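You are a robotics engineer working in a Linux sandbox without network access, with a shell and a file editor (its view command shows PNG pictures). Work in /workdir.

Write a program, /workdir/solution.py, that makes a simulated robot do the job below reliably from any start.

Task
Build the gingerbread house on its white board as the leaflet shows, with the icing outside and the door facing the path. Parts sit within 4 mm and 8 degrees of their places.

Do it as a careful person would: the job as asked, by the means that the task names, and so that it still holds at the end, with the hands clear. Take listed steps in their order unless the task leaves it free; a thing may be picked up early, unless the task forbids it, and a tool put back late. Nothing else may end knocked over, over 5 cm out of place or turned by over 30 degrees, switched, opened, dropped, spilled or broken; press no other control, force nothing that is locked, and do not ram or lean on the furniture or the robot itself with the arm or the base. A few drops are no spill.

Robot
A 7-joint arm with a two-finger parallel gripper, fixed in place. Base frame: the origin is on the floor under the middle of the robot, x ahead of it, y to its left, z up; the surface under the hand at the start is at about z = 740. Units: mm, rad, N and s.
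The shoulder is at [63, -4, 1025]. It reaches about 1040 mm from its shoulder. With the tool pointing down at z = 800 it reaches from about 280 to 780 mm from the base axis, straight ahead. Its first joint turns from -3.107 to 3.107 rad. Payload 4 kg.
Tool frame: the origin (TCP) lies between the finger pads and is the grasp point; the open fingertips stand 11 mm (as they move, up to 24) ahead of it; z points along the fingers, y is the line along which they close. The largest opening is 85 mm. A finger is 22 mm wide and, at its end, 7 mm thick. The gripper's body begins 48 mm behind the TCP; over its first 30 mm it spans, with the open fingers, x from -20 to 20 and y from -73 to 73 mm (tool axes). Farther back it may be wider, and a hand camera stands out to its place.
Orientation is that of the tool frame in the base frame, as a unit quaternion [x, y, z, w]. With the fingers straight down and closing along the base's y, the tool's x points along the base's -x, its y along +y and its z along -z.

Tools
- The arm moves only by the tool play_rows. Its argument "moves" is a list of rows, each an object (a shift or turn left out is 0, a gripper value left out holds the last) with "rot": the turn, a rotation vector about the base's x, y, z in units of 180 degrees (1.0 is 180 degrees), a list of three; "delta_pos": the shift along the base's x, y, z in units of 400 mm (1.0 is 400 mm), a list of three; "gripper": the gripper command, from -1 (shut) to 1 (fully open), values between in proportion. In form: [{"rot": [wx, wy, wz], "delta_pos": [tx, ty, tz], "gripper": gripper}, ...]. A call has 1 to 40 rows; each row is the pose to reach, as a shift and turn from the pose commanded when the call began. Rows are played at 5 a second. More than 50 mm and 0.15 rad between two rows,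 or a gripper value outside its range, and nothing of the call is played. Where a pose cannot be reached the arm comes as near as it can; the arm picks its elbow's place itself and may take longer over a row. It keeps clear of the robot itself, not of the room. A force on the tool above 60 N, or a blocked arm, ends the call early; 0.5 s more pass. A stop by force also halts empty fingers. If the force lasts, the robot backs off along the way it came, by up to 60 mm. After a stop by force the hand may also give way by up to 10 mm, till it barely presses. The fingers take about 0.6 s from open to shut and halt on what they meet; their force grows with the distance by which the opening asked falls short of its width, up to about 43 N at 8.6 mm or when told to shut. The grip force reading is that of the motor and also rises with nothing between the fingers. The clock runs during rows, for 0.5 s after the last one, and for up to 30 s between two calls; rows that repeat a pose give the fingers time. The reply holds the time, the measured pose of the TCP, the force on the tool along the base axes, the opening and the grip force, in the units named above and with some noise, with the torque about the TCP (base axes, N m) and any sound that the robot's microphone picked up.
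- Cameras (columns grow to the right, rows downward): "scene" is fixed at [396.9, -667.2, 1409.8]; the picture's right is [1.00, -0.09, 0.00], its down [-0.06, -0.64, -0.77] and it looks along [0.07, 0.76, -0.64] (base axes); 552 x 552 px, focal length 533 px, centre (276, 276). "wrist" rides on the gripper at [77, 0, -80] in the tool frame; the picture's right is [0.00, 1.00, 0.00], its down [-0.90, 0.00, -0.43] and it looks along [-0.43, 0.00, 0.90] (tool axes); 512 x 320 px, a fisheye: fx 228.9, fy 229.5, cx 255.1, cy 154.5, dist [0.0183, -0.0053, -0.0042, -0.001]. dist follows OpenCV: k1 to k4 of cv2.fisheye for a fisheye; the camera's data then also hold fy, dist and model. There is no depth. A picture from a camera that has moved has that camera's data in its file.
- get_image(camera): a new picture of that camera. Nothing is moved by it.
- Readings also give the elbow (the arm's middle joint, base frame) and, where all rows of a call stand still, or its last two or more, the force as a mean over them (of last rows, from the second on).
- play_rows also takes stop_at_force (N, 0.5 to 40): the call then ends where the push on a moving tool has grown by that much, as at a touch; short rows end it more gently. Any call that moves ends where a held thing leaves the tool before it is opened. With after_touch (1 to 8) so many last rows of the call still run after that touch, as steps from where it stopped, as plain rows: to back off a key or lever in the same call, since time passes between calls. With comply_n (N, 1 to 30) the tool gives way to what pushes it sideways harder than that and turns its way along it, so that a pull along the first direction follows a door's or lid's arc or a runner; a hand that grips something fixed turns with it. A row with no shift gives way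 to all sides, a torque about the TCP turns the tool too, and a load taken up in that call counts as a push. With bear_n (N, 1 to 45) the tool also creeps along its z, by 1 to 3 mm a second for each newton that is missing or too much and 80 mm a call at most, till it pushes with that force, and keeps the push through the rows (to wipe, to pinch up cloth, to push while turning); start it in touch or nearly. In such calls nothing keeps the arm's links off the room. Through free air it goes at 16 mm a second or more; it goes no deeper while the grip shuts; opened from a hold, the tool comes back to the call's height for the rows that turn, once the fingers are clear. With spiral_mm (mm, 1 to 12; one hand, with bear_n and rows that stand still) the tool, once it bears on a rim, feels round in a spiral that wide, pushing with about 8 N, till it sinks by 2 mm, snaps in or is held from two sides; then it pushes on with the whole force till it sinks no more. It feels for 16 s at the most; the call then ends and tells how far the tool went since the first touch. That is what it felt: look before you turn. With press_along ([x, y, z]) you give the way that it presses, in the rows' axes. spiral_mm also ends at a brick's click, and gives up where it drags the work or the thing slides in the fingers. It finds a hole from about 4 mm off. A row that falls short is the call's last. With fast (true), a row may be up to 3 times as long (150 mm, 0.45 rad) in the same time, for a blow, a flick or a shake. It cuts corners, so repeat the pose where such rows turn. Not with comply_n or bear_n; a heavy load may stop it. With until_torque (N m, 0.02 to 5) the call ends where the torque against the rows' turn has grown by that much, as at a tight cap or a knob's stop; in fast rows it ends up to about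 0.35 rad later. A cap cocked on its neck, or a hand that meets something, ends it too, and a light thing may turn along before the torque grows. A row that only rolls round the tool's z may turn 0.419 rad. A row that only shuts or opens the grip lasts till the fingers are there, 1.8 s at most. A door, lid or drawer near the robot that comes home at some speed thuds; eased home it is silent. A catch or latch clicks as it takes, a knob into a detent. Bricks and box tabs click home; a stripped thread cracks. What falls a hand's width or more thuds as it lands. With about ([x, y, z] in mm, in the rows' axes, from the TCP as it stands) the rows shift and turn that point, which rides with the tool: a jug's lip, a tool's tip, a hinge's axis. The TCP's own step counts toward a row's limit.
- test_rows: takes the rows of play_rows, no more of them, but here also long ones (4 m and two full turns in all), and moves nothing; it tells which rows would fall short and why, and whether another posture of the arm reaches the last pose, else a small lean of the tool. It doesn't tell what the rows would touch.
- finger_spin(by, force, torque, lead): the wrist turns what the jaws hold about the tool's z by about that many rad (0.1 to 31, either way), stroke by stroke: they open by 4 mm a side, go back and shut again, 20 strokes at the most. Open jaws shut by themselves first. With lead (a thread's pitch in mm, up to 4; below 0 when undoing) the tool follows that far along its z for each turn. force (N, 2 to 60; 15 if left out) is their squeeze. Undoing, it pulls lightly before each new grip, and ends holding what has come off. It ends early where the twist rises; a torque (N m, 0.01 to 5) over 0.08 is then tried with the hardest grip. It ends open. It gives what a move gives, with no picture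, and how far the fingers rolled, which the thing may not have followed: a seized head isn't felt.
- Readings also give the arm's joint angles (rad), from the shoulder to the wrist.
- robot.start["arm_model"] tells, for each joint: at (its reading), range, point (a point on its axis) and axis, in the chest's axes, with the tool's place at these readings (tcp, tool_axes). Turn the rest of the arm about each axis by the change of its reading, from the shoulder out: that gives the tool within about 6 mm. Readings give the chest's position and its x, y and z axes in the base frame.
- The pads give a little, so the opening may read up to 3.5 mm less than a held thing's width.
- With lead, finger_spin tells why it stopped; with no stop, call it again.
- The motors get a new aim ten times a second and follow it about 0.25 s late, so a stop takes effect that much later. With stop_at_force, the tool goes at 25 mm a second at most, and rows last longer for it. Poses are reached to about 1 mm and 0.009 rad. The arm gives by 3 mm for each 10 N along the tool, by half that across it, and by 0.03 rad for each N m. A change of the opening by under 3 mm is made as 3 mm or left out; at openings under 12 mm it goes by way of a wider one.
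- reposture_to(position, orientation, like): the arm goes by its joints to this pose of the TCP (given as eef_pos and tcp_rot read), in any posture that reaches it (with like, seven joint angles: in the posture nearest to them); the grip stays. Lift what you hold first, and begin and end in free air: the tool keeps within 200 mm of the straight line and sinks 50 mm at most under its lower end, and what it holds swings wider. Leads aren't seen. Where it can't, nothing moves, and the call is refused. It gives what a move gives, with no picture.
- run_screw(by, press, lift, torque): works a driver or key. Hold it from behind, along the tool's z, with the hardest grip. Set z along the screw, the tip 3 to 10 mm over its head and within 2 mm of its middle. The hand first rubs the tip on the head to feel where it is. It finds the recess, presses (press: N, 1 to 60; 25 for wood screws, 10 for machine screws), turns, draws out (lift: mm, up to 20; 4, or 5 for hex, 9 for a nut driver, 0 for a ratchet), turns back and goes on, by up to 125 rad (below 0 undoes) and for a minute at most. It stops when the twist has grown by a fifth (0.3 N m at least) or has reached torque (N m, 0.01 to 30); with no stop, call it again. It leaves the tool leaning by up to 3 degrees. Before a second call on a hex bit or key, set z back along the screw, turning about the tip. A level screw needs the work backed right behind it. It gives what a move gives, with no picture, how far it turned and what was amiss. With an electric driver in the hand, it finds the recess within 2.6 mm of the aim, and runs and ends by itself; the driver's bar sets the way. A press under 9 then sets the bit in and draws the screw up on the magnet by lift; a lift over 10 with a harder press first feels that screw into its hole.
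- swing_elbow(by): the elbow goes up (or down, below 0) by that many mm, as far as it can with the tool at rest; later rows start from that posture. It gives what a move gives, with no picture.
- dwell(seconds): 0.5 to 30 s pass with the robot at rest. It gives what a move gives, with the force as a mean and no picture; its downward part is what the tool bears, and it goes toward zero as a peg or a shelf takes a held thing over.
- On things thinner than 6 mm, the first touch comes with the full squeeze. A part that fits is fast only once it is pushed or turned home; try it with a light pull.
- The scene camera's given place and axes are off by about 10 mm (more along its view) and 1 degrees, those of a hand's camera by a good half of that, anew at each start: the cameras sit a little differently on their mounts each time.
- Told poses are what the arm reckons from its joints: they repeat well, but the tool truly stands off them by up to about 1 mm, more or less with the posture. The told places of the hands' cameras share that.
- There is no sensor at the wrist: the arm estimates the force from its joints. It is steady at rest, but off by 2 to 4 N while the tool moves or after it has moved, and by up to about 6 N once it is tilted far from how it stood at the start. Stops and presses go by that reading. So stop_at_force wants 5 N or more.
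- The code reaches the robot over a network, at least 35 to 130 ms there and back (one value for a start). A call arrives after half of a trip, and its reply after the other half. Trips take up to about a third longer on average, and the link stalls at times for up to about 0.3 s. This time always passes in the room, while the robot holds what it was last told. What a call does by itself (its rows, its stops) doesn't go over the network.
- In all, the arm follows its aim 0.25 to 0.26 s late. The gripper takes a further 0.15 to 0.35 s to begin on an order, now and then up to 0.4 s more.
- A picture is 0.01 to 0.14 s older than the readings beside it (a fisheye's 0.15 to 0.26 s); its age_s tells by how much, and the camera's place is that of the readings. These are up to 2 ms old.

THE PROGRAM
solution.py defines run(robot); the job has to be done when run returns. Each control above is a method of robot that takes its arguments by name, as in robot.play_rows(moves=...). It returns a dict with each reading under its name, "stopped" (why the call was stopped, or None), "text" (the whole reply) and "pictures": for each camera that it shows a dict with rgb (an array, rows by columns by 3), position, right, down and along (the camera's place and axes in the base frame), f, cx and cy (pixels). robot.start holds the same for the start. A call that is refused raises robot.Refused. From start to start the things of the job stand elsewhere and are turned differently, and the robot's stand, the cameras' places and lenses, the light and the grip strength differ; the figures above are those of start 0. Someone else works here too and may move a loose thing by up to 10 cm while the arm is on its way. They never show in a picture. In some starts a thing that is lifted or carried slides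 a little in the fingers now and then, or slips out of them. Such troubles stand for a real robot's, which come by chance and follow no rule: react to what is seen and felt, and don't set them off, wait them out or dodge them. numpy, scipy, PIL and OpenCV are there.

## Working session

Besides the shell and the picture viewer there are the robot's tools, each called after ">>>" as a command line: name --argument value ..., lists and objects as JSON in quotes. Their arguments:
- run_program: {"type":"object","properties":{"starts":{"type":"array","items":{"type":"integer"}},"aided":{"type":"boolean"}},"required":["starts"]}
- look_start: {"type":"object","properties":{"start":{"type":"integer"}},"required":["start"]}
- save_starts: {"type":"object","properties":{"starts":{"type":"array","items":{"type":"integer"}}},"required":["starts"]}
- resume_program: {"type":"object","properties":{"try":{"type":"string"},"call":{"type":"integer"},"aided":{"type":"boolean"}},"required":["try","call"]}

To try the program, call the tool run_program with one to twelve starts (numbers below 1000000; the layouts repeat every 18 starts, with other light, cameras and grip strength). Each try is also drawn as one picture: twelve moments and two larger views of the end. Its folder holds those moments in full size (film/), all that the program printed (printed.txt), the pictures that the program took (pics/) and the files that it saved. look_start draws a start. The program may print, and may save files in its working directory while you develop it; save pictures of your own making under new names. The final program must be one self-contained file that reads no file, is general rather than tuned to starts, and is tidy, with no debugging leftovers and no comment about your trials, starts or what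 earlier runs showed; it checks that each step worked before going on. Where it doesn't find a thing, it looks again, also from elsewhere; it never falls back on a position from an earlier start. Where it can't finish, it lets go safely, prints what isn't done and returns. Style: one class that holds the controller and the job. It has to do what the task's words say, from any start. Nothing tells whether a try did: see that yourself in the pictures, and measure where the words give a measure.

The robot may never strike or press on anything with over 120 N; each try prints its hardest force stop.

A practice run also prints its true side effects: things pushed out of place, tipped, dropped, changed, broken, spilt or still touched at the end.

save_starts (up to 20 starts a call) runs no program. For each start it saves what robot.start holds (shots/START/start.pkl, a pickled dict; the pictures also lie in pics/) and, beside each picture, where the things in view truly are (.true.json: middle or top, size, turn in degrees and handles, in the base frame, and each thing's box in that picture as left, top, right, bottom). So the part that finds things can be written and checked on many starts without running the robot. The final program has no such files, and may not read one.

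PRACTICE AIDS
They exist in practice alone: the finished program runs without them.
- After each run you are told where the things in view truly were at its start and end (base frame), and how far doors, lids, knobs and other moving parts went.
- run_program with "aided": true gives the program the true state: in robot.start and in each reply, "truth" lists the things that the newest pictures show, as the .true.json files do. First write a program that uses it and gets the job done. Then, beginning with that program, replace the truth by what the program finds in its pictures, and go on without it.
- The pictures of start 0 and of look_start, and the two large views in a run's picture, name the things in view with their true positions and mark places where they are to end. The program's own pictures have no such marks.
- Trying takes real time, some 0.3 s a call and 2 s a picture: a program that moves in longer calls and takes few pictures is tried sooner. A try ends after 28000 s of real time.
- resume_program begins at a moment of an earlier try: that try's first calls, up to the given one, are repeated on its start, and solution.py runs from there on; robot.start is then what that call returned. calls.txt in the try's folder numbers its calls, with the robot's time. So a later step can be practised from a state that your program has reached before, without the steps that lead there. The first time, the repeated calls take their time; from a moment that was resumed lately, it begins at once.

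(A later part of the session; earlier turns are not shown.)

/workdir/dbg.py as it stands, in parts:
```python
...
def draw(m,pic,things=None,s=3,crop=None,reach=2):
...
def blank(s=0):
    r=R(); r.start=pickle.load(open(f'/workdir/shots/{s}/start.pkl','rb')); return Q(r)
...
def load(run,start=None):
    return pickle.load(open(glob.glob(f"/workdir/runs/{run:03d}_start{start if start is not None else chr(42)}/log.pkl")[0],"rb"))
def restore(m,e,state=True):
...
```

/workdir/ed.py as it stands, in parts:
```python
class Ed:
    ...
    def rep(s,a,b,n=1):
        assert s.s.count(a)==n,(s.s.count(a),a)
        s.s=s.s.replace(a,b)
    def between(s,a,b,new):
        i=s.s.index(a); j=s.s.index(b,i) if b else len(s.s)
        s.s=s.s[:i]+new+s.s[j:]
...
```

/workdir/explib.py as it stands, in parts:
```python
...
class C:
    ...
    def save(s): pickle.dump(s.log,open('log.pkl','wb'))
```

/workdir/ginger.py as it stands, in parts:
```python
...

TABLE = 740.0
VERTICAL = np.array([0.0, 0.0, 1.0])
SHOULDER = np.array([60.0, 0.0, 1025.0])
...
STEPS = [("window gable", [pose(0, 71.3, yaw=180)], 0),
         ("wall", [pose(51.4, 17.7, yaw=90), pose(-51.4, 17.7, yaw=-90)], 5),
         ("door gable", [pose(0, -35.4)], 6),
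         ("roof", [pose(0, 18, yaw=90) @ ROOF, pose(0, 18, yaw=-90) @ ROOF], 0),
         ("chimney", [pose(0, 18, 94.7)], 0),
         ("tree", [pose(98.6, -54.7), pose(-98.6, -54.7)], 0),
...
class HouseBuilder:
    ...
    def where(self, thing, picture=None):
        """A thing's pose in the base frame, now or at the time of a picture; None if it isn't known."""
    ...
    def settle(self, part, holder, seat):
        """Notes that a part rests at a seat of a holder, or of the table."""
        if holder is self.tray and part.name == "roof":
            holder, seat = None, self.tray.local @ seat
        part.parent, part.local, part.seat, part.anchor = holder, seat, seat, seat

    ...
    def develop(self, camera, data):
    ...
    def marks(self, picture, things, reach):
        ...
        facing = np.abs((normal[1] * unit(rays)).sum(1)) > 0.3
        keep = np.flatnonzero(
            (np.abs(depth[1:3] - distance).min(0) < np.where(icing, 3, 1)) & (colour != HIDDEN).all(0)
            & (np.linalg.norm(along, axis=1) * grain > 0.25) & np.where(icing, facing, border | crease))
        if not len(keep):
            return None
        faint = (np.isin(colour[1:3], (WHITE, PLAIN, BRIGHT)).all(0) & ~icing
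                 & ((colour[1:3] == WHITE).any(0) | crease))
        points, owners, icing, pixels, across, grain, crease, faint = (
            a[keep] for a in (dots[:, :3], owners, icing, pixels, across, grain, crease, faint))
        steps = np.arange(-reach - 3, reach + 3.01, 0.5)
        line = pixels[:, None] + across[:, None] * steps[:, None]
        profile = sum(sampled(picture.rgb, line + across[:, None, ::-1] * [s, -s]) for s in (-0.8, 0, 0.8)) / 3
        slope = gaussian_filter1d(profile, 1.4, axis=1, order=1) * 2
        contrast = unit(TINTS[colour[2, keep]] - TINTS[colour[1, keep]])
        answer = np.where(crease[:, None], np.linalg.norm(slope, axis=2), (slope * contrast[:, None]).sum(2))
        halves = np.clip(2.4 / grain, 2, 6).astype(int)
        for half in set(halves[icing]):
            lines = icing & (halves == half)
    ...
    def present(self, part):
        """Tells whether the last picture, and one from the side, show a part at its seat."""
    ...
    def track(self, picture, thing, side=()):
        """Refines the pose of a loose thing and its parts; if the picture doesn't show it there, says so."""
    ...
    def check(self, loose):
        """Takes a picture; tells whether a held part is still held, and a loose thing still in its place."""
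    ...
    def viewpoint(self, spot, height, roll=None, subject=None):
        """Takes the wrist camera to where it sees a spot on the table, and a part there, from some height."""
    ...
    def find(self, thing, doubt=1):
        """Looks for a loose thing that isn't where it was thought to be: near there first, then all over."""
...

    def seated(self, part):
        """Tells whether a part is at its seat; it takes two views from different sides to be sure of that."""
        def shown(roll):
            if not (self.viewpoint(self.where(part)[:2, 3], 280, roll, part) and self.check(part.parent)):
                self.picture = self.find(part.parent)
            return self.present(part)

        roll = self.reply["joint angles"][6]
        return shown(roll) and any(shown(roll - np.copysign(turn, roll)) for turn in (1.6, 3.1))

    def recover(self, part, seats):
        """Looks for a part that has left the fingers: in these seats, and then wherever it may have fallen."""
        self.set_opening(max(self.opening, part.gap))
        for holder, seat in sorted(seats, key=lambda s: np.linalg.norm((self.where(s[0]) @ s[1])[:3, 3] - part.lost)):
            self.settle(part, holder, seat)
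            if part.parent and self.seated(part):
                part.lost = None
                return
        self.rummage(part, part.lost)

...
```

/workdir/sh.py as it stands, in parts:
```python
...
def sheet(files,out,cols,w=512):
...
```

View /workdir/runs/065_start127/film.png

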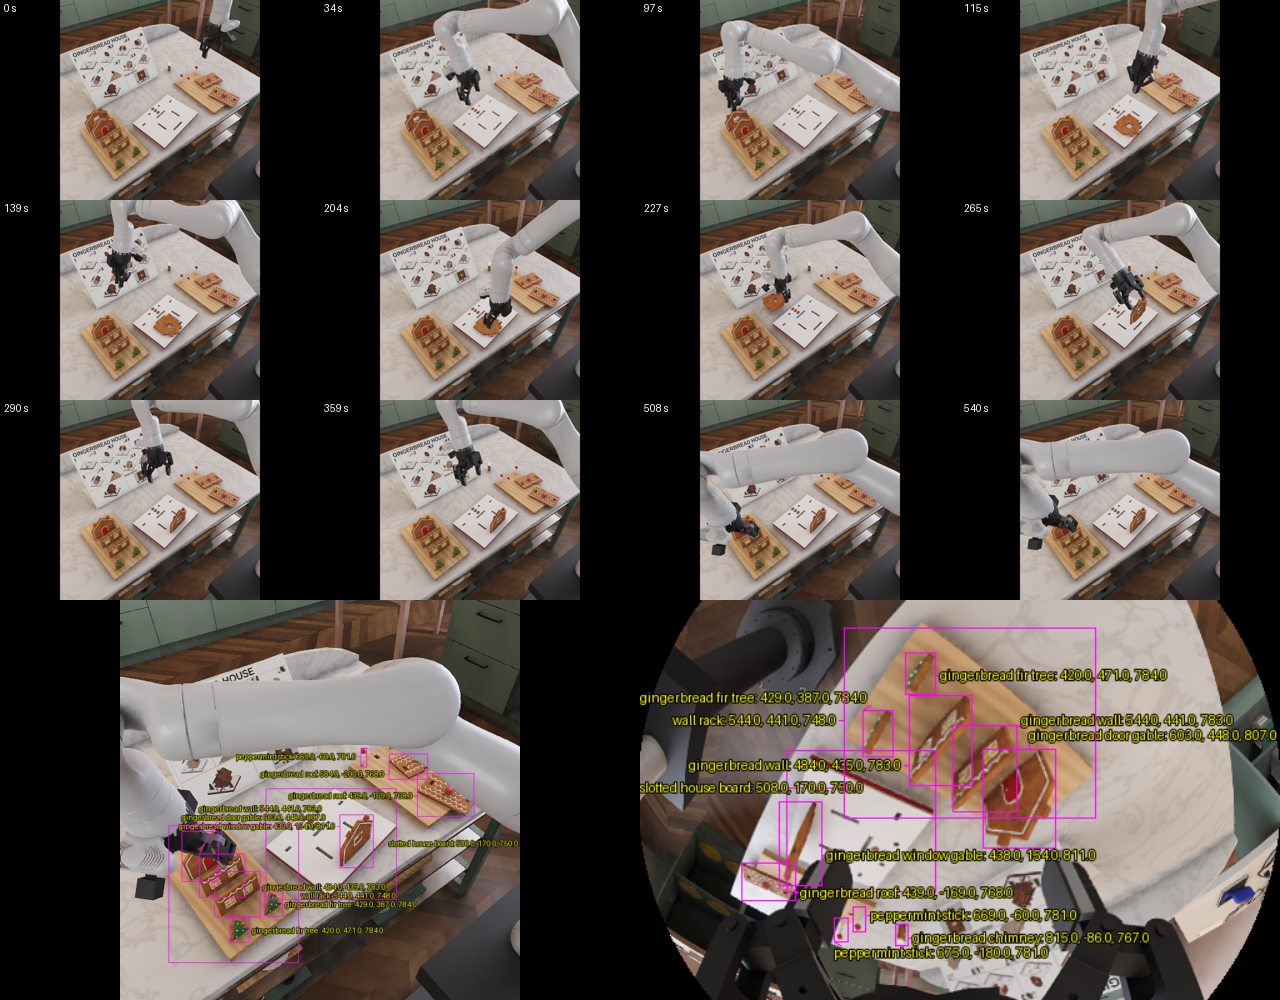

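```bash
cd /workdir; cat runs/065_start127/calls.txt | cut -c1-170 | sed -n 60,145p; ls runs/065_start127/pics | head -150 | tr '\n' ' '; cat sh.py; cat dev.py; cat dev_wrapper.py
```

```text
60 214.4 s get_image
61 214.6 s get_image
62 222.8 s play_rows
63 223.0 s get_image
64 223.1 s get_image
65 226.3 s play_rows
66 226.4 s get_image
67 226.6 s get_image
68 228.4 s play_rows
69 230.4 s play_rows
70 230.5 s get_image
71 230.7 s get_image
72 232.3 s play_rows
73 235.2 s play_rows
74 237.5 s play_rows
75 239.7 s play_rows
76 239.8 s get_image
77 240.0 s get_image
78 244.1 s play_rows
79 244.3 s get_image
80 244.4 s get_image
81 246.0 s play_rows
82 249.6 s play_rows
83 249.7 s get_image
84 249.9 s get_image
85 252.7 s play_rows
86 252.8 s get_image
87 254.6 s play_rows
88 254.7 s get_image
89 254.9 s get_image
90 264.7 s play_rows
91 264.8 s get_image
92 265.1 s get_image
93 267.6 s play_rows
94 267.8 s get_image
95 268.0 s get_image
96 270.0 s play_rows
97 272.0 s play_rows
98 272.1 s get_image
99 272.3 s get_image
100 274.4 s play_rows
101 277.2 s play_rows
102 279.4 s play_rows
103 281.9 s play_rows
104 282.0 s get_image
105 283.3 s get_image
106 289.2 s play_rows
107 289.3 s get_image
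108 290.5 s get_image
109 297.4 s play_rows
110 297.5 s get_image
111 306.6 s play_rows
112 311.6 s play_rows
113 311.7 s get_image
114 312.5 s get_image
115 345.7 s play_rows
116 345.9 s get_image
117 354.9 s play_rows
118 357.6 s play_rows
119 357.7 s get_image
120 358.9 s get_image
121 395.9 s play_rows
122 396.1 s get_image
123 405.1 s play_rows
124 408.5 s play_rows
125 408.7 s get_image
126 409.3 s get_image
127 443.5 s play_rows
128 443.7 s get_image
129 452.6 s play_rows
130 456.0 s play_rows
131 456.1 s get_image
132 457.2 s get_image
133 492.9 s play_rows
134 493.0 s get_image
135 502.1 s play_rows
136 507.2 s play_rows
137 507.3 s get_image
138 508.3 s get_image
139 540.3 s play_rows
000_scene.json 000_scene.png 000_wrist.json 000_wrist.png 002_wrist.json 002_wrist.png 005_wrist.json 005_wrist.png 008_wrist.json 008_wrist.png 011_wrist.json 011_wrist.png 014_wrist.json 014_wrist.png 017_wrist.json 017_wrist.png 020_wrist.json 020_wrist.png 023_wrist.json 023_wrist.png 030_wrist.json 030_wrist.png 034_wrist.json 034_wrist.png 036_wrist.json 036_wrist.png 038_wrist.json 038_wrist.png 040_scene.json 040_scene.png 043_wrist.json 043_wrist.png 046_wrist.json 046_wrist.png 049_wrist.json 049_wrist.png 050_scene.json 050_scene.png 053_wrist.json 053_wrist.png 054_scene.json 054_scene.png 058_wrist.json 058_wrist.png 062_wrist.json 062_wrist.png 063_scene.json 063_scene.png 066_wrist.json 066_wrist.png 067_scene.json 067_scene.png 069_wrist.json 069_wrist.png 070_scene.json 070_scene.png 073_wrist.json 073_wrist.png 074_scene.json 074_scene.png 076_wrist.json 076_wrist.png 078_wrist.json 078_wrist.png 079_scene.json 079_scene.png 081_wrist.json 081_wrist.png 082_scene.json 082_scene.png 084_wrist.json 084_wrist.png 085_scene.json 085_scene.png 088_wrist.json 088_wrist.png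 089_scene.json 089_scene.png 094_wrist.json 094_wrist.png 095_scene.json 095_scene.png 097_wrist.json 097_wrist.png 098_scene.json 098_scene.png 101_wrist.json 101_wrist.png 102_scene.json 102_scene.png 104_wrist.json 104_wrist.png 106_wrist.json 106_wrist.png 107_scene.json 107_scene.png 109_wrist.json 109_wrist.png 110_scene.json 110_scene.png 112_wrist.json 112_wrist.png 113_scene.json 113_scene.png 116_wrist.json 116_wrist.png 117_scene.json 117_scene.png 122_wrist.json 122_wrist.png 123_scene.json 123_scene.png 125_wrist.json 125_wrist.png 126_scene.json 126_scene.png 128_wrist.json 128_wrist.png 132_wrist.json 132_wrist.png 133_scene.json 133_scene.png 136_wrist.json 136_wrist.png 139_wrist.json 139_wrist.png 140_scene.json 140_scene.png 143_wrist.json 143_wrist.png 146_wrist.json 146_wrist.png 147_scene.json 147_scene.png 150_wrist.json 150_wrist.png 153_wrist.json 153_wrist.png 154_scene.json 154_scene.png 157_wrist.json 157_wrist.png 160_wrist.json 160_wrist.png 161_scene.json 161_scene.png import sys,glob
from PIL import Image,ImageDraw
def sheet(files,out,cols,w=512):
    ims=[]
    for f in files:
        im=Image.open(f).convert('RGB')
        if im.height>400: im=im.crop((20,90,532,410))
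        im=im.resize((w,int(im.height*w/im.width))); ImageDraw.Draw(im).text((4,4),f.split('/')[1][4:]+' '+f.split('/')[-1],fill=(255,255,0)); ims.append(im)
    rows=[ims[i:i+cols] for i in range(0,len(ims),cols)]
    S=Image.new('RGB',(w*cols,sum(max(i.height for i in r) for r in rows))); y=0
    for r in rows:
        for k,i in enumerate(r): S.paste(i,(k*w,y))
        y+=max(i.height for i in r)
    S.save(out)
def pics(run,cam='wrist'): return sorted(glob.glob(f'runs/{run}/pics/*_{cam}.png'))
import ginger,pickle,traceback,sys,time,copy,os,json,glob
import numpy as np
from ginger import *
from truth import NAMES,tpose
np.set_printoptions(suppress=True,precision=2,linewidth=200)
def p6(T): return np.r_[T[:3,3],Rotation.from_matrix(T[:3,:3]).as_euler('xyz',degrees=True)]
class Counted:
    def __init__(s,robot): s._r=robot; s.n=0; s.start=robot.start; s.Refused=robot.Refused
    def __getattr__(s,k):
        f=getattr(s._r,k)
        def g(**kw):
            s.n+=1; o=f(**kw)
            for line in o.get('text','').split('\n'):
                if any(w in line.lower() for w in('sound','heard','thud','click','crack','left','slip')) : print('   TEXT',s.n,line[:200])
            return o
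        return g
class Dev(HouseBuilder):
    def __init__(s,robot):
        s.cfg=json.load(open('/workdir/sabotage.json')) if os.path.exists('/workdir/sabotage.json') else {}; s.hit=set(); s.rng=np.random.default_rng()
        s.log=[];s.truth=None;s.t0=time.time();s.last={}
        super().__init__(Counted(robot))
    def state(s):
        return [(None if t.parent is None else getattr(t.parent,'number',-1),t.local) for t in s.things],{k:(e.local,e.white) for k,e in s.eyes.items()},s.bias.copy(),s.pinch.local,s.opening,[(t.seat,t.anchor) for t in s.things],{k:(getattr(h,'number',None),l) for k,(h,l) in s.origins.items()}
    def look(s,camera='wrist'):
        o=s.robot.get_image(camera=camera); d=o['pictures'][camera]
        f=sys._getframe(1); h=s.held()
        while f.f_code.co_name=='check': f=f.f_back
        pic=s.develop(camera,d)
        d=dict(d); d['rgb']=np.asarray(d['rgb'],np.uint8)
        s.log.append(dict(tag=f.f_code.co_name,call=s.robot.n,camera=camera,data=d,truth=o.get('truth'),reply={k:v for k,v in s.reply.items() if k not in('pictures','truth')},state=s.state(),lifted=getattr(h,'lifted',False)))
        if camera=='wrist' or f.f_code.co_name!='side_view': print(f"#{len(s.log)-1} c{s.robot.n} t={s.reply['clock']:.0f} {f.f_code.co_name} {camera} real={time.time()-s.t0:.0f} q={np.array(s.reply['joint angles']).round(1)}")
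        for t in camera=='wrist' and o.get('truth') or []:
            n=NAMES.get(t['name'])
            if n is None: continue
            c=[x for x in s.things if x.name==n and s.where(x) is not None]
            if not c or n=='leaflet': continue
            x=min(c,key=lambda x:np.linalg.norm(placed(s.where(x),x.shape.centre)-t['centre']))
            e=placed(s.where(x),x.shape.centre)-t['centre']
            if x is h or np.linalg.norm(e)>4 and np.linalg.norm(e-s.last.get(x.number,0))>2: print('     TRUTH',n,t['centre'],t['yaw'],t['tilt'],'mine-true',e.round(1))
            s.last[x.number]=e
        return pic
    def put(s,part,holder,seat,aside=0):
        cfg=s.cfg
        if holder is s.board and part.name in cfg.get('kinds',[]) and part.number not in s.hit:
            s.hit.add(part.number)
        else: return super().put(part,holder,seat,aside)
        if cfg.get('fly'):
            legs=s.route(s.over(part,holder,seat,part.foot+25,aside))
            if legs:
                k=min(int(s.rng.integers(1,cfg['fly'])),len(legs[0])-1); s.say('SABOTAGE',part,k,len(legs[0]))
                here=s.hand.local; way=legs[0][:k+4]; way=way+way[-1:]*2
                rows=[{"delta_pos":((g[:3,3]-here[:3,3])/400).tolist(),"rot":(Rotation.from_matrix(g[:3,:3]@here[:3,:3].T).as_rotvec()/np.pi).tolist(),"gripper":2*(s.opening if i<k else part.grasp.width+7)/85-1} for i,g in enumerate(way)]
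                s.note(s.robot.play_rows(moves=rows)); s.play([s.hand.local]*5); s.check(None)
                if part.parent is not s.hand: return False
        else:
            a=s.rng.uniform(0,6.28); r=s.rng.uniform(0,cfg.get('side',0)); h=s.rng.uniform(50,75)
            s.say('SABOTAGE',part,r,h)
            s.move(pose(z=h)@s.hand.local,20)
            if r>.1: s.move(pose(r*np.cos(a),r*np.sin(a))@s.hand.local,20)
            o=s.opening; s.set_opening(min(part.grasp.gap+8,85)); s.move(pose(z=15)@s.hand.local,20); s.set_opening(o)
            s.check(None)
            if part.parent is not s.hand: return False
        return super().put(part,holder,seat,aside)
    def sink(s,part,holder,seat):
        if holder is s.board and part.name in s.cfg.get('over',[]) and part.name not in s.hit and (s.rng.random()<.5 or any(p.name==part.name and p.parent is s.board for p in s.parts) or sum(p.name==part.name for p in s.parts)==1):
            s.hit.add(part.name)
            h=s.rng.uniform(15,45); s.say('SABOTAGE over',part,h)
            s.move(s.over(part,holder,seat,part.foot+h),20)
            o=s.opening; s.set_opening(part.grasp.width+4); s.set_opening(o)
            s.check(None)
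            if part.parent is not s.hand: return False
        return super().sink(part,holder,seat)
    def grasps(s,part):
        for g in super().grasps(part):
            if part.name=='stick' and s.cfg.get('lean') and g.price>70 and abs(g.tool[2,1])>.1: g.price-=120
            yield g
    def carry_out(s,name,places,aside):
        if name not in s.cfg.get('steps',[name]): return
        super().carry_out(name,places,aside)
        if name==s.cfg.get('until'): raise RuntimeError('enough')
    def say(s,*w):
        o=[]
        for x in w:
            if isinstance(x,SimpleNamespace): o.append(x.name)
            elif isinstance(x,np.ndarray) and x.shape==(4,4): o.append(str(p6(x)))
            elif isinstance(x,np.ndarray) and x.shape==(6,): o.append(str(np.r_[x[:3],np.degrees(x[3:])]))
            elif isinstance(x,float): o.append(f'{x:.2f}')
            elif isinstance(x,list): o.append(str(np.array(x)))
            else: o.append(str(x).replace('\n',' | '))
        print('  ',*o)
def run(robot):
    out=sys.stdout; sys.stdout=open('dev.txt','w',buffering=1)
    b=Dev(robot)
    if robot.start['clock']>1:
        r,i=json.load(open('/workdir/resume.json'))
        e=pickle.load(open(f'/workdir/runs/{r}/log.pkl','rb'))[i]
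        th,eyes,b.bias,b.pinch.local,b.opening,more,orig=e['state']; b.origins={k:(None if h is None else b.things[h],l) for k,(h,l) in orig.items()}; b.robot.n=e['call']
        for t,(p,l),(t.seat,t.anchor) in zip(b.things,th,more): t.parent=None if p is None else b.hand if p==-1 else b.things[p]; t.local=l
        for k,(l,w) in eyes.items(): b.eyes[k].local=l; b.eyes[k].white=w
        for t in b.parts: t.lifted=True; t.tumbled=t.parent is None and t.number in b.origins
    try:
        if os.path.exists('/workdir/hook.py'): exec(open('/workdir/hook.py').read(),dict(globals(),b=b,robot=b.robot))
        else: b.build()
    except Exception: traceback.print_exc(file=sys.stdout); b.look()
    b.look('scene')
    pickle.dump(b.log,open('log.pkl','wb'))
    sys.stdout.flush(); sys.stdout=out
    print(*[l for l in open('dev.txt').read().split('\n') if l[:1] not in '# '][-3:])
import sys
sys.path.insert(0,'/workdir')
from dev import run
```

```bash
cd /workdir; python -c "
from sh import *
r='runs/065_start127/pics/'
sheet([r+x+'.png' for x in ['104_wrist','106_wrist','107_scene','109_wrist','110_scene','112_wrist','113_scene','116_wrist','117_scene','122_wrist','123_scene','125_wrist']],'v/a.png',3,512)"; cat runs/065_start127/pics/116_wrist.json; cat runs/065_start127/calls.txt | head -62 | tr '\n' ';'
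```

```text
{"position": [561.4, 184.5, 867.7], "right": [0.242, -0.9703, 0.0062], "down": [-0.3151, -0.0725, 0.9463], "along": [-0.9176, -0.231, -0.3233], "f": 228.9, "cx": 255.1, "cy": 154.5, "fy": 229.5, "dist": [0.0183, -0.0053, -0.0042, -0.001], "model": "fisheye", "age_s": 0.226}1 3.9 s play_rows;2 4.0 s get_image;3 9.5 s play_rows;4 9.6 s get_image;5 17.0 s play_rows;6 17.1 s get_image;7 24.3 s play_rows;8 24.4 s get_image;9 34.0 s play_rows;10 34.1 s get_image;11 42.6 s play_rows;12 42.7 s get_image;13 47.8 s play_rows;14 48.0 s get_image;15 64.2 s play_rows;16 64.3 s get_image;17 80.2 s play_rows;18 89.4 s play_rows;19 96.8 s play_rows;20 96.9 s get_image;21 99.7 s play_rows;22 102.3 s play_rows;23 102.5 s get_image;24 105.8 s play_rows;25 105.9 s get_image;26 107.7 s play_rows;27 107.8 s get_image;28 108.0 s get_image;29 114.8 s play_rows;30 114.9 s get_image;31 117.2 s play_rows;32 120.5 s play_rows;33 120.7 s get_image;34 124.4 s play_rows;35 124.5 s get_image;36 130.4 s get_image;37 137.5 s play_rows;38 137.7 s get_image;39 139.0 s get_image;40 145.6 s play_rows;41 148.0 s play_rows;42 148.1 s get_image;43 157.0 s play_rows;44 162.0 s play_rows;45 162.1 s get_image;46 162.8 s get_image;47 200.4 s play_rows;48 200.6 s get_image;49 200.7 s get_image;50 203.5 s play_rows;51 203.6 s get_image;52 203.8 s get_image;53 205.5 s play_rows;54 209.1 s play_rows;55 209.3 s get_image;56 209.4 s get_image;57 212.4 s play_rows;58 212.5 s get_image;59 214.3 s play_rows;60 214.4 s get_image;61 214.6 s get_image;62 222.8 s play_rows;
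```

View /workdir/v/a.png

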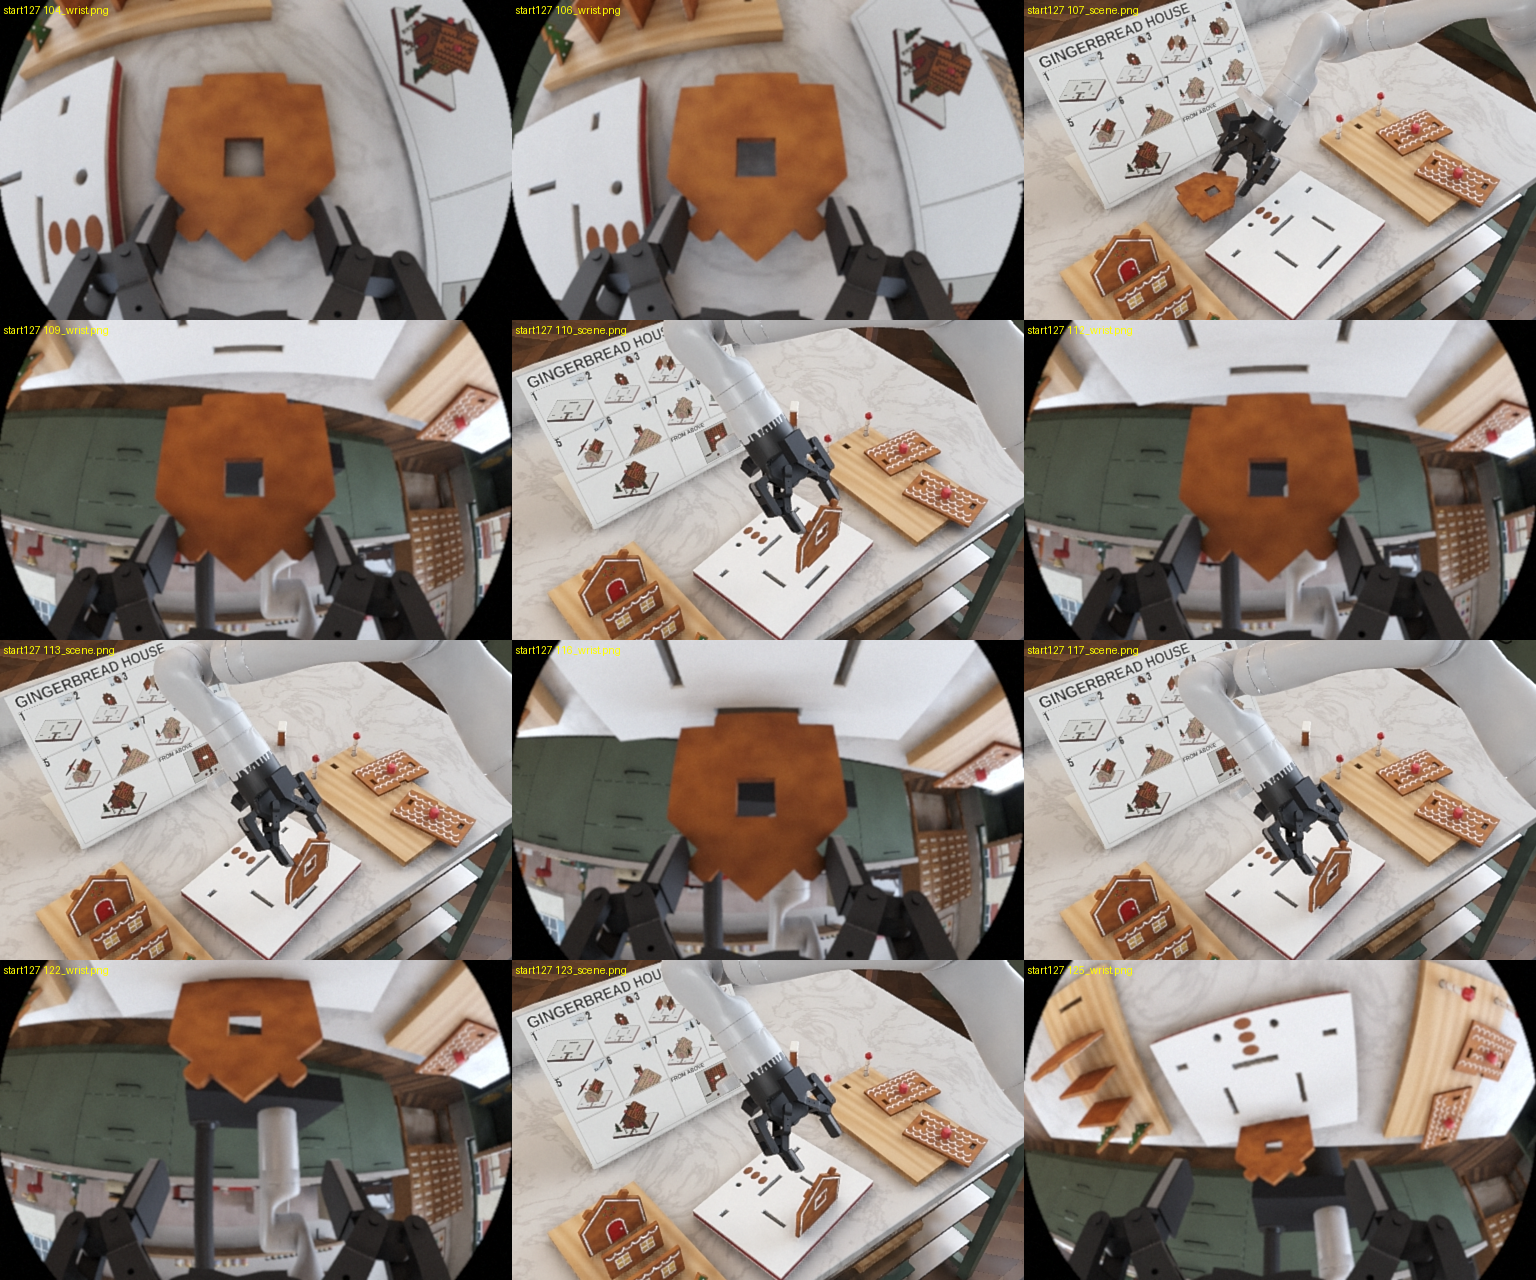

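```bash
cd /workdir; cp solution.py old/solution_065.py; cp dev_wrapper.py solution.py; echo '{"until":"window gable"}' > sabotage.json
```

```text
(no output)
```

>>> run_program --starts '[127]'

```text
start 127: the program ran to its end; ended at 105 s after 41 calls; force stops 0; side effects: none; picture: runs/066_start127/film.png
truly, at the start (base frame, mm): slotted house board middle [508.0, 170.0, 750.0], turned 103.0 degrees; gingerbread window gable middle [663.0, 454.0, 807.0], turned -84.0 degrees; gingerbread door gable middle [603.0, 448.0, 807.0], turned -84.0 degrees; gingerbread wall middle [544.0, 441.0, 783.0], turned -84.0 degrees; gingerbread roof middle [584.0, -200.0, 768.0], turned 86.0 degrees; gingerbread fir tree middle [420.0, 471.0, 784.0], turned -84.0 degrees; peppermint stick middle [669.0, -60.0, 781.0], turned -87.0 degrees; gingerbread wall middle [484.0, 435.0, 783.0], turned -84.0 degrees; gingerbread roof middle [439.0, -169.0, 768.0], turned -165.0 degrees; gingerbread fir tree middle [429.0, 387.0, 784.0], turned -84.0 degrees; peppermint stick middle [675.0, -180.0, 781.0], turned -87.0 degrees; gingerbread chimney middle [815.0, -86.0, 767.0], turned -42.0 degrees; roof rack middle [547.0, -127.0, 748.0], turned -87.0 degrees
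truly, at the end (base frame, mm): slotted house board middle [508.0, 170.0, 750.0], turned 103.0 degrees; gingerbread window gable middle [438.0, 154.0, 811.0], turned -77.0 degrees; gingerbread door gable middle [604.0, 447.0, 807.0], turned -84.0 degrees; gingerbread wall middle [544.0, 441.0, 783.0], turned -84.0 degrees; gingerbread roof middle [584.0, -200.0, 768.0], turned 86.0 degrees; gingerbread fir tree middle [420.0, 471.0, 784.0], turned -84.0 degrees; gingerbread wall middle [484.0, 435.0, 783.0], turned -84.0 degrees; gingerbread roof middle [439.0, -169.0, 768.0], turned -165.0 degrees; gingerbread fir tree middle [429.0, 387.0, 784.0], turned -84.0 degrees; peppermint stick middle [675.0, -180.0, 781.0], turned -87.0 degrees; gingerbread chimney middle [815.0, -86.0, 767.0], turned -42.0 degrees; roof rack middle [547.0, -127.0, 748.0], turned -87.0 degrees; wall rack middle [544.0, 441.0, 748.0], turned -84.0 degrees
Stopped: enough. Not done: door gable, wall, wall, tree, tree, roof, roof, chimney, stick, stick.
```

```bash
cd /workdir; cp old/solution_065.py solution.py; rm sabotage.json; cat dbg.py; sed -n 655,676p ginger.py; tail -20 runs/066_start127/dev.txt
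```

```text
import pickle,glob,sys
from ginger import *
import ginger
from truth import *
np.set_printoptions(suppress=True,precision=2,linewidth=200)
def p6(T): return np.r_[T[:3,3],Rotation.from_matrix(T[:3,:3]).as_euler('xyz',degrees=True)]
def o6(x): return np.r_[x[:3],np.degrees(x[3:])]
def draw(m,pic,things=None,s=3,crop=None,reach=2):
    im=np.clip(pic.rgb[...,::-1]*200,0,255).astype(np.uint8); im=cv2.resize(im,None,fx=s,fy=s,interpolation=cv2.INTER_CUBIC)
    if things is None: things=[t for t in m.things if m.where(t) is not None]
    k=m.marks(pic,things,reach) if things else None
    if k is not None:
        met=(k.merit*(np.abs(k.spot)<1)).max(1)>0.2
        for p,tr,ok in zip(k.pixels,k.trust,met):
            cv2.circle(im,tuple((((p+.5)*s-.5)*16).astype(int)),int(16*1.2),(255,0,0) if not ok else (0,255,255) if tr<1 else (0,200,0),-1,cv2.LINE_AA,4)
    if crop: im=im[int(crop[1]*s):int(crop[3]*s),int(crop[0]*s):int(crop[2]*s)]
    return im
def sheet(ims,nc,name='v/a.png'):
    H=max(i.shape[0] for i in ims);W=max(i.shape[1] for i in ims)
    ims=[np.pad(i,((0,H-i.shape[0]),(0,W-i.shape[1]),(0,0))) for i in ims]
    while len(ims)%nc: ims.append(ims[0]*0)
    cv2.imwrite(name,np.vstack([np.hstack(ims[i:i+nc]) for i in range(0,len(ims),nc)]))
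class R: pass
class Q(HouseBuilder):
    def say(s,*w):
        o=[]
        for x in w:
            if isinstance(x,SimpleNamespace): o.append(x.name)
            elif isinstance(x,np.ndarray) and x.shape==(4,4): o.append(str(p6(x)))
            elif isinstance(x,np.ndarray) and x.shape==(6,): o.append(str(o6(x)))
            elif isinstance(x,float): o.append(f'{x:.2f}')
            elif isinstance(x,list): o.append(str(np.array(x)))
            else: o.append(str(x))
        print('  ',*o)
def blank(s=0):
    r=R(); r.start=pickle.load(open(f'/workdir/shots/{s}/start.pkl','rb')); return Q(r)
def world(s,truth=True):
    m=blank(s); T=layout(s)
    if truth:
        for t in m.things:
            if t.parent is None and t.name in T: t.local=T[t.name].pop(0)
    m.p0={k:m.develop(k,v) for k,v in m.robot.start['pictures'].items()}
    return m
def load(run,start=None):
    return pickle.load(open(glob.glob(f"/workdir/runs/{run:03d}_start{start if start is not None else chr(42)}/log.pkl")[0],"rb"))
def restore(m,e,state=True):
    m.note(e['reply'])
    th,eyes,mount=e['state'][:3]
    if state:
        for t,(p,l) in zip(m.things,th):
            t.parent=None if p is None else m.hand if p==-1 else m.things[p]; t.local=l
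        for k,(l,w) in eyes.items(): m.eyes[k].local=l; m.eyes[k].white=w
    if state and len(e['state'])>5:
        m.bias=mount.copy()
        for t,(t.seat,t.anchor) in zip(m.things,e['state'][5]): pass
    elif state:
        for t in m.things: t.seat=t.anchor=t.local
    if state and len(e['state'])>3: m.pinch.local,m.opening=e['state'][3:5]
    return m.develop(e['camera'],e['data'])
def show(run,start,idx,nc=2,s=2,over=True,crop=None):
    L=load(run,start); m=blank(0); ims=[]
    for i in idx:
        p=restore(m,L[i]); ims.append(draw(m,p,None if over else [],s=s,crop=crop)); cv2.putText(ims[-1],str(i),(5,25),0,.8,(0,255,255),2)
    sheet(ims,nc)
if __name__=='__main__':
    a=sys.argv; idx=[int(x) for x in a[3].split(',')]
    show(int(a[1]),int(a[2]),idx,nc=2 if len(idx)<=4 else 3,s=2 if len(idx)<=4 else 1.25,over=len(a)<5)
        answer = np.where(crease[:, None], np.linalg.norm(slope, axis=2), (slope * contrast[:, None]).sum(2))
        halves = np.clip(2.4 / grain, 2, 6).astype(int)
        for half in set(halves[icing]):
            lines = icing & (halves == half)
            climb = gaussian_filter1d(profile[lines, :, 2], half / 2, order=1) * 2
            answer[lines] = np.sqrt(np.roll(climb, half, 1).clip(0) * np.roll(-climb, -half, 1).clip(0))
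        answer = (answer.clip(0) * in_view(picture, line, 1))[:, 4:-4]
        before, top, after = answer[:, :-2], answer[:, 1:-1], answer[:, 2:]
        peak = (top > before) & (top >= after) & (top > 0.015)
        return SimpleNamespace(
            picture=picture, points=points, owners=owners, pixels=pixels, across=across, icing=icing,
            trust=np.where(faint, 0.15, np.where(crease, 0.3, 1.0)), leeway=np.maximum(1, 0.6 / grain),
            spot=steps[5:-5] + 0.25 * (before - after) / np.where(peak, before - 2 * top + after, -1),
            merit=peak * top ** 3 / (top ** 2 + 0.04 ** 2) / (answer.max(1, keepdims=True) + 1e-9))

    def levers(self, marks, item):
        """How far each mark moves across itself, in pixels, for a step in each freedom of a thing or camera."""
        pull = np.stack([((project(marks.picture, marks.points + 0.01 * axis) - marks.pixels) * marks.across).sum(1)
                         for axis in np.eye(3)], 1) / 0.01
        if item is self.pinch:
            frame = marks.picture.tool
            sign = (marks.owners == self.held().number) * ((frame[:3, 3] - marks.points) @ frame[:3, 1]) / 100
   side 0.88 [ -4.66 -13.79  12.33  -0.45  -0.34   0.36]
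   choose window gable [0.78] False [ 0.64  0.09 -0.1   0.08 -0.26  0.45]
#13 c28 t=85 approach wrist real=109 q=[-0.4  0.5 -0.7  1.9 -0.   0.8  1.6]
   track board 0.99 0.75 [-0.22  0.03 -0.12  0.03 -0.    0.04]
   side 0.88 [ -4.58 -13.42  12.35  -0.43  -0.34   0.37]
   choose window gable [0.8] False [ 0.9   0.06 -0.38  0.09 -0.41  0.41]
#15 c32 t=89 put wrist real=116 q=[-0.3  0.6 -0.7  1.9 -0.   0.8  1.6]
   track board 0.99 0.69 [ 0.14  0.04 -0.26 -0.03  0.01  0.08]
   side 0.89 [ -4.42 -13.13  12.27  -0.41  -0.35   0.38]
   choose window gable [0.75] False [ 1.02  0.48 -0.3   0.34 -0.5   0.49]
   entry window gable [-0.86 -0.47 14.09  0.17  0.11  0.21]
   sunk window gable [-0.4   0.48 -0.64  0.13  0.16  0.14] [-1.1  0.1  0.1]
#17 c38 t=99 release wrist real=129 q=[-0.4  0.5 -0.7  1.9 -0.   0.8  1.6]
   track board 0.97 0.76 [-0.17 -0.06 -0.34  0.15  0.02 -0.04]
   side 0.88 [ -4.27 -14.38  12.16  -0.48  -0.36   0.35]
   choose window gable [0.81] False [-0.11 -0.03 -0.38 -0.02 -0.01  0.37]
   present window gable 0.99 0.95 [-0.19  0.04 -0.08 -0.03 -0.05  0.23]
Stopped: enough.
Not done: door gable, wall, wall, tree, tree, roof, roof, chimney, stick, stick.
#19 c41 t=105 run scene real=136 q=[-0.4  0.4 -0.7  1.7 -0.1  1.1  1.6]
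```

```bash
cd /workdir; cat > t90.py <<'EOF'
from dbg import *
import json
from PIL import Image
L=load(66,127); m=blank(0); restore(m,L[17])
d='runs/065_start127/pics/'
def data(n):
    j=json.load(open(d+n+'.json')); j['rgb']=np.asarray(Image.open(d+n+'.png').convert('RGB')); return j
g=m.parts[0]; ims=[]
m.reply=dict(m.reply,finger_gap=85.)
for w,s in (('122','123'),('125','126'),('128',None),('132','133'),('136',None)):
    m.picture=m.develop('wrist',data(w+'_wrist'))
    m.look=lambda camera='wrist',s=s: m.develop('scene',data((s or '126')+'_scene'))
    m.settle(g,m.board,STEPS[0][1][0])
    print(w,m.track(m.picture,m.board),m.present(g))
    ims.append(draw(m,m.picture,s=1.5))
sheet(ims[:4],2)
EOF
python t90.py
```

```text
   choose window gable [0.38 0.47 0.32 0.45 0.31 0.21 0.26] False [-0.22 -0.18 -3.03 -0.24  0.1   0.15]
   track board 0.59 0.76 [-0.41  1.94 -0.35  0.03  0.03  0.11]
   side 0.84 [  0.65 -14.21  10.41  -0.45  -0.61   0.48]
   choose window gable [0.51 0.61 0.26 0.61 0.5  0.5  0.61] False [-0.39  0.13 -2.28 -1.12  0.34  0.29]
   present window gable 0.49 0.87 [-0.24 -0.52 -0.85 -3.24  0.08  0.  ]
122 True False
   choose window gable [0.32 0.36 0.24 0.34 0.25 0.26 0.27] False [-0.17 -0.08 -5.44 -0.26 -0.95  0.32]
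   track board 0.79 0.76 [-0.56 -1.61  0.51  0.1  -0.21 -0.24]
   side 0.88 [ -1.55 -16.66  11.29  -0.59  -0.5    0.4 ]
   choose window gable [0.54 0.56 0.27 0.56 0.56 0.56 0.54] False [-0.62 -0.67 -3.84 -1.47  0.65  0.73]
   present window gable 0.45 0.91 [ 0.29  0.34 -0.25 -4.06 -0.    0.4 ]
125 True False
   track board 0.96 0.65 [-0.17  0.21  0.1  -0.05 -0.03  0.02]
   side 0.87 [ -1.26 -17.43  11.08  -0.64  -0.51   0.39]
   choose window gable [0.81] False [-0.73  0.11 -0.04  0.2  -0.11  0.41]
   present window gable 0.97 0.85 [-0.32  0.2   0.04  0.2  -0.06  0.22]
128 True True
   track board 0.93 0.61 [ 1.34 -0.49 -0.8  -0.1   0.18  0.22]
   side 0.87 [ -2.92 -14.88  11.92  -0.5   -0.43   0.41]
   choose window gable [0.73] False [0.31 0.39 0.06 0.13 0.08 0.4 ]
   present window gable 0.86 0.82 [ 0.02  0.27 -0.01  0.07 -0.01  0.41]
132 True True
   track board 0.91 0.64 [ 0.07  0.04 -0.2  -0.1   0.09 -0.14]
   side 0.86 [ -4.03 -13.76  12.13  -0.44  -0.36   0.43]
   choose window gable [0.76] False [ 0.02 -0.04 -0.27 -0.17  0.04  0.34]
   present window gable 0.82 0.84 [ 0.06  0.1  -0.26 -0.03 -0.02  0.15]
136 True True
```

View /workdir/v/a.png

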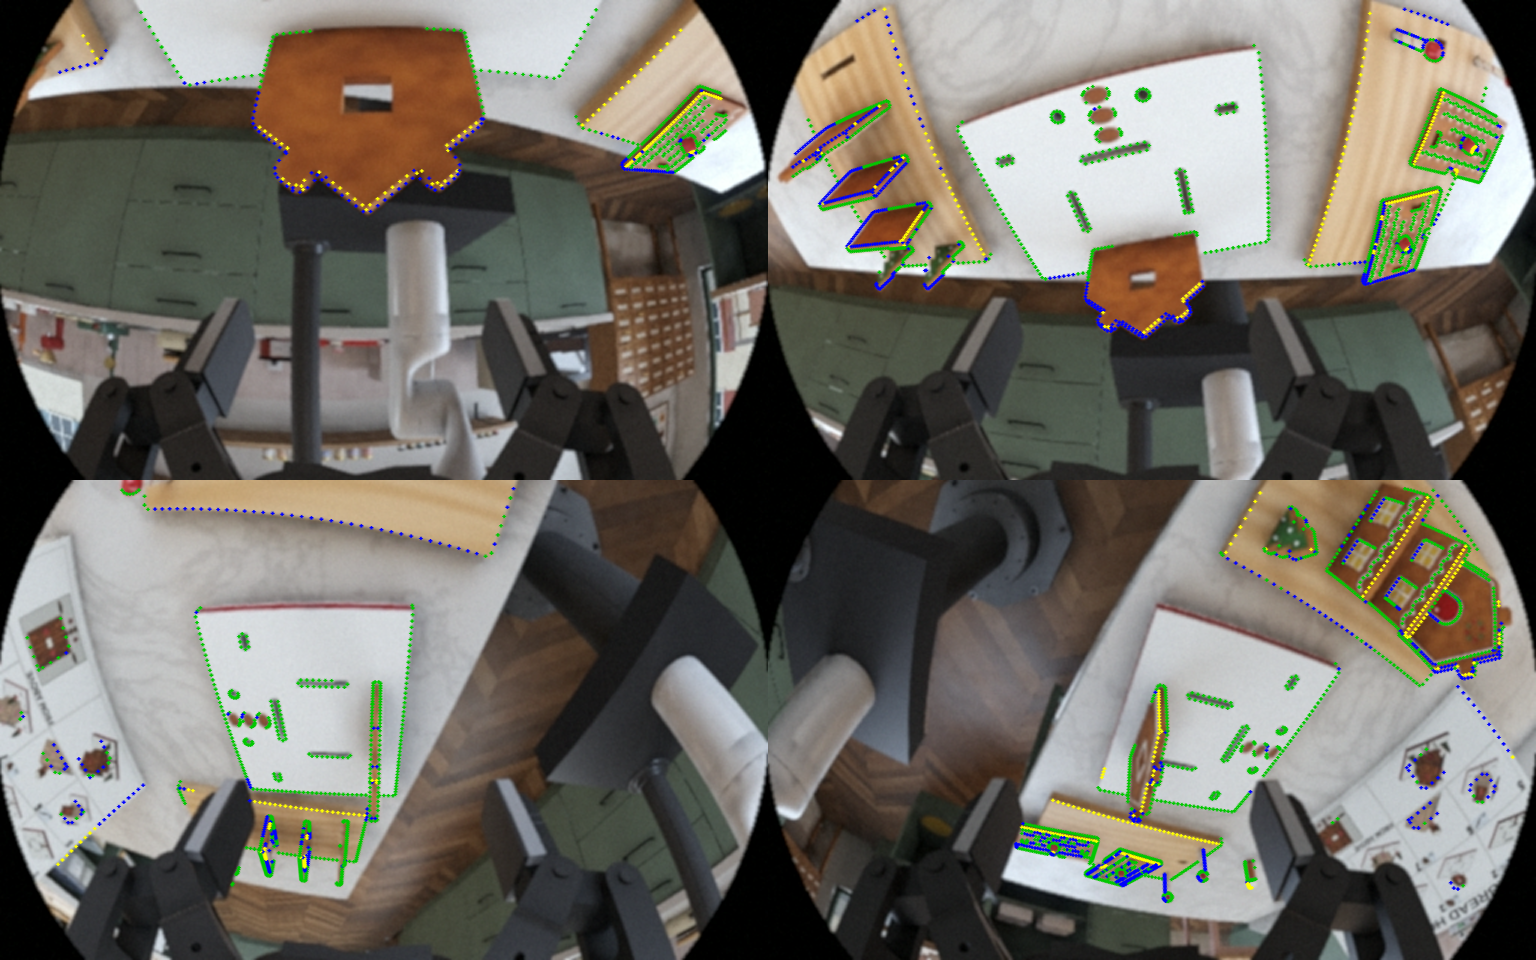

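```bash
cd /workdir; cat > e90.py <<'EOF'
from ed import *
with Ed() as e:
    e.rep('''        points, owners, icing, pixels, across, grain, crease, faint = (
            a[keep] for a in (dots[:, :3], owners, icing, pixels, across, grain, crease, faint))
''','''        off_table = (np.abs(seen.points[:, :2] - TABLE_MIDDLE) > TABLE_REACH).any(1).reshape(4, -1)
        unsigned = crease | (off_table & (depth > distance + 25))[1:3].any(0)
        points, owners, icing, pixels, across, grain, crease, faint, unsigned = (
            a[keep] for a in (dots[:, :3], owners, icing, pixels, across, grain, crease, faint, unsigned))
''')
    e.rep("answer = np.where(crease[:, None], np.linalg.norm(slope, axis=2)","answer = np.where(unsigned[:, None], np.linalg.norm(slope, axis=2)")
    e.rep('''TABLE = 740.0
''','''TABLE, TABLE_MIDDLE, TABLE_REACH = 740.0, (690, 50), (320, 600)
''')
    e.between('''    def seated(self, part):''','''    def recover(self''','''    def seated(self, part):
        """Tells whether a part is at its seat, by two views out of three from different sides."""
        roll, votes = self.reply["joint angles"][6], []
        for turn in (0, 1.6, 3.1):
            if not (self.viewpoint(self.where(part)[:2, 3], 280, roll - np.copysign(turn, roll), part)
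                    and self.check(part.parent)):
                self.picture = self.find(part.parent)
            votes.append(self.present(part))
            if votes.count(votes[-1]) == 2:
                return votes[-1]

''')
EOF
cat ed.py; python e90.py; grep -n "def seated" -A16 ginger.py; python t90.py | grep -v side; ls runs/*/log.pkl | cut -d/ -f2 | cut -d_ -f1 | uniq -c | tr '\n' ' '
```

```text
class Ed:
    def __init__(s,f='ginger.py'): s.f=f; s.s=open(f).read()
    def rep(s,a,b,n=1):
        assert s.s.count(a)==n,(s.s.count(a),a)
        s.s=s.s.replace(a,b)
    def between(s,a,b,new):
        i=s.s.index(a); j=s.s.index(b,i) if b else len(s.s)
        s.s=s.s[:i]+new+s.s[j:]
    def __enter__(s): return s
    def __exit__(s,t,*a):
        if t is None: open(s.f,'w').write(s.s)
1581:    def seated(self, part):
1582-        """Tells whether a part is at its seat, by two views out of three from different sides."""
1583-        roll, votes = self.reply["joint angles"][6], []
1584-        for turn in (0, 1.6, 3.1):
1585-            if not (self.viewpoint(self.where(part)[:2, 3], 280, roll - np.copysign(turn, roll), part)
1586-                    and self.check(part.parent)):
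1587-                self.picture = self.find(part.parent)
1588-            votes.append(self.present(part))
1589-            if votes.count(votes[-1]) == 2:
1590-                return votes[-1]
1591-
1592-    def recover(self, part, seats):
1593-        """Looks for a part that has left the fingers: in these seats, and then wherever it may have fallen."""
1594-        self.set_opening(max(self.opening, part.gap))
1595-        for holder, seat in sorted(seats, key=lambda s: np.linalg.norm((self.where(s[0]) @ s[1])[:3, 3] - part.lost)):
1596-            self.settle(part, holder, seat)
1597-            if part.parent and self.seated(part):
   track board 0.96 0.76 [-0.49  1.73 -0.03  0.02 -0.    0.06]
   choose window gable [0.8] False [-0.21  0.36  0.2  -0.08  0.14  0.03]
   present window gable 0.98 0.88 [-0.11 -0.24  0.05 -0.22  0.1  -0.14]
122 True True
   track board 0.94 0.75 [-0.42 -1.55  0.64  0.13 -0.09 -0.24]
   choose window gable [0.79] False [-0.43 -0.09 -0.05  0.33 -0.1   0.39]
   present window gable 0.91 0.91 [-0.24 -0.28  0.1   0.07 -0.05  0.15]
125 True True
   track board 0.96 0.65 [-0.24  0.37 -0.35 -0.06 -0.11  0.06]
   choose window gable [0.81] False [-0.74  0.12 -0.04  0.2  -0.11  0.41]
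   present window gable 0.97 0.85 [-0.32  0.2   0.04  0.2  -0.06  0.22]
128 True True
   track board 0.93 0.61 [ 1.36 -0.49 -0.81 -0.1   0.18  0.21]
   choose window gable [0.73] False [0.31 0.4  0.06 0.13 0.09 0.4 ]
   present window gable 0.86 0.82 [ 0.02  0.27 -0.01  0.07 -0.01  0.41]
132 True True
   track board 0.91 0.64 [ 0.07  0.04 -0.2  -0.1   0.09 -0.14]
   choose window gable [0.76] False [ 0.02 -0.04 -0.27 -0.17  0.04  0.34]
   present window gable 0.82 0.84 [ 0.06  0.1  -0.26 -0.03 -0.02  0.15]
136 True True
      1 003       1 004       1 005       1 006       1 007       1 008       1 009       1 010       1 011       1 014       6 017       1 020       1 024       1 025       1 027       1 028       1 029       1 030       1 031       2 038       1 042       1 043       1 044       1 046       5 049       4 051       1 054       1 055       2 057       4 061       8 062       6 063       6 064       1 066 
```

```bash
cd /workdir; python -c "
from PIL import Image,ImageDraw
import glob
S=Image.new('RGB',(1600,1200))
for k,s in enumerate(range(122,134)):
    f=sorted(glob.glob(f'runs/065_start{s}/pics/*_wrist.png'))[-1]
    im=Image.open(f).convert('RGB').crop((126,20,386,280)).resize((400,400),Image.LANCZOS); ImageDraw.Draw(im).text((4,4),str(s),fill=(255,0,255))
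    S.paste(im,(k%4*400,k//4*400))
S.save('v/b.png')"; for s in $(seq 122 133); do echo $s $(tail -1 runs/065_start$s/calls.txt) $(cat runs/065_start$s/printed.txt); done
```

```text
122 372 790.6 s get_image The house is built.
123 431 845.3 s get_image The house is built.
124 439 1015.1 s get_image The house is built.
125 361 740.3 s get_image The house is built.
126 386 807.4 s get_image The house is built.
127 139 540.3 s play_rows Stopped: the window gable has fallen and is nowhere to be seen. Not done: window gable, door gable, wall, wall, tree, tree, roof, roof, chimney, stick, stick.
128 389 810.2 s get_image The house is built.
129 348 690.8 s get_image The house is built.
130 627 1608.2 s get_image The house is built.
131 385 778.4 s get_image The house is built.
132 395 804.2 s get_image The house is built.
133 347 679.6 s get_image The house is built.
```

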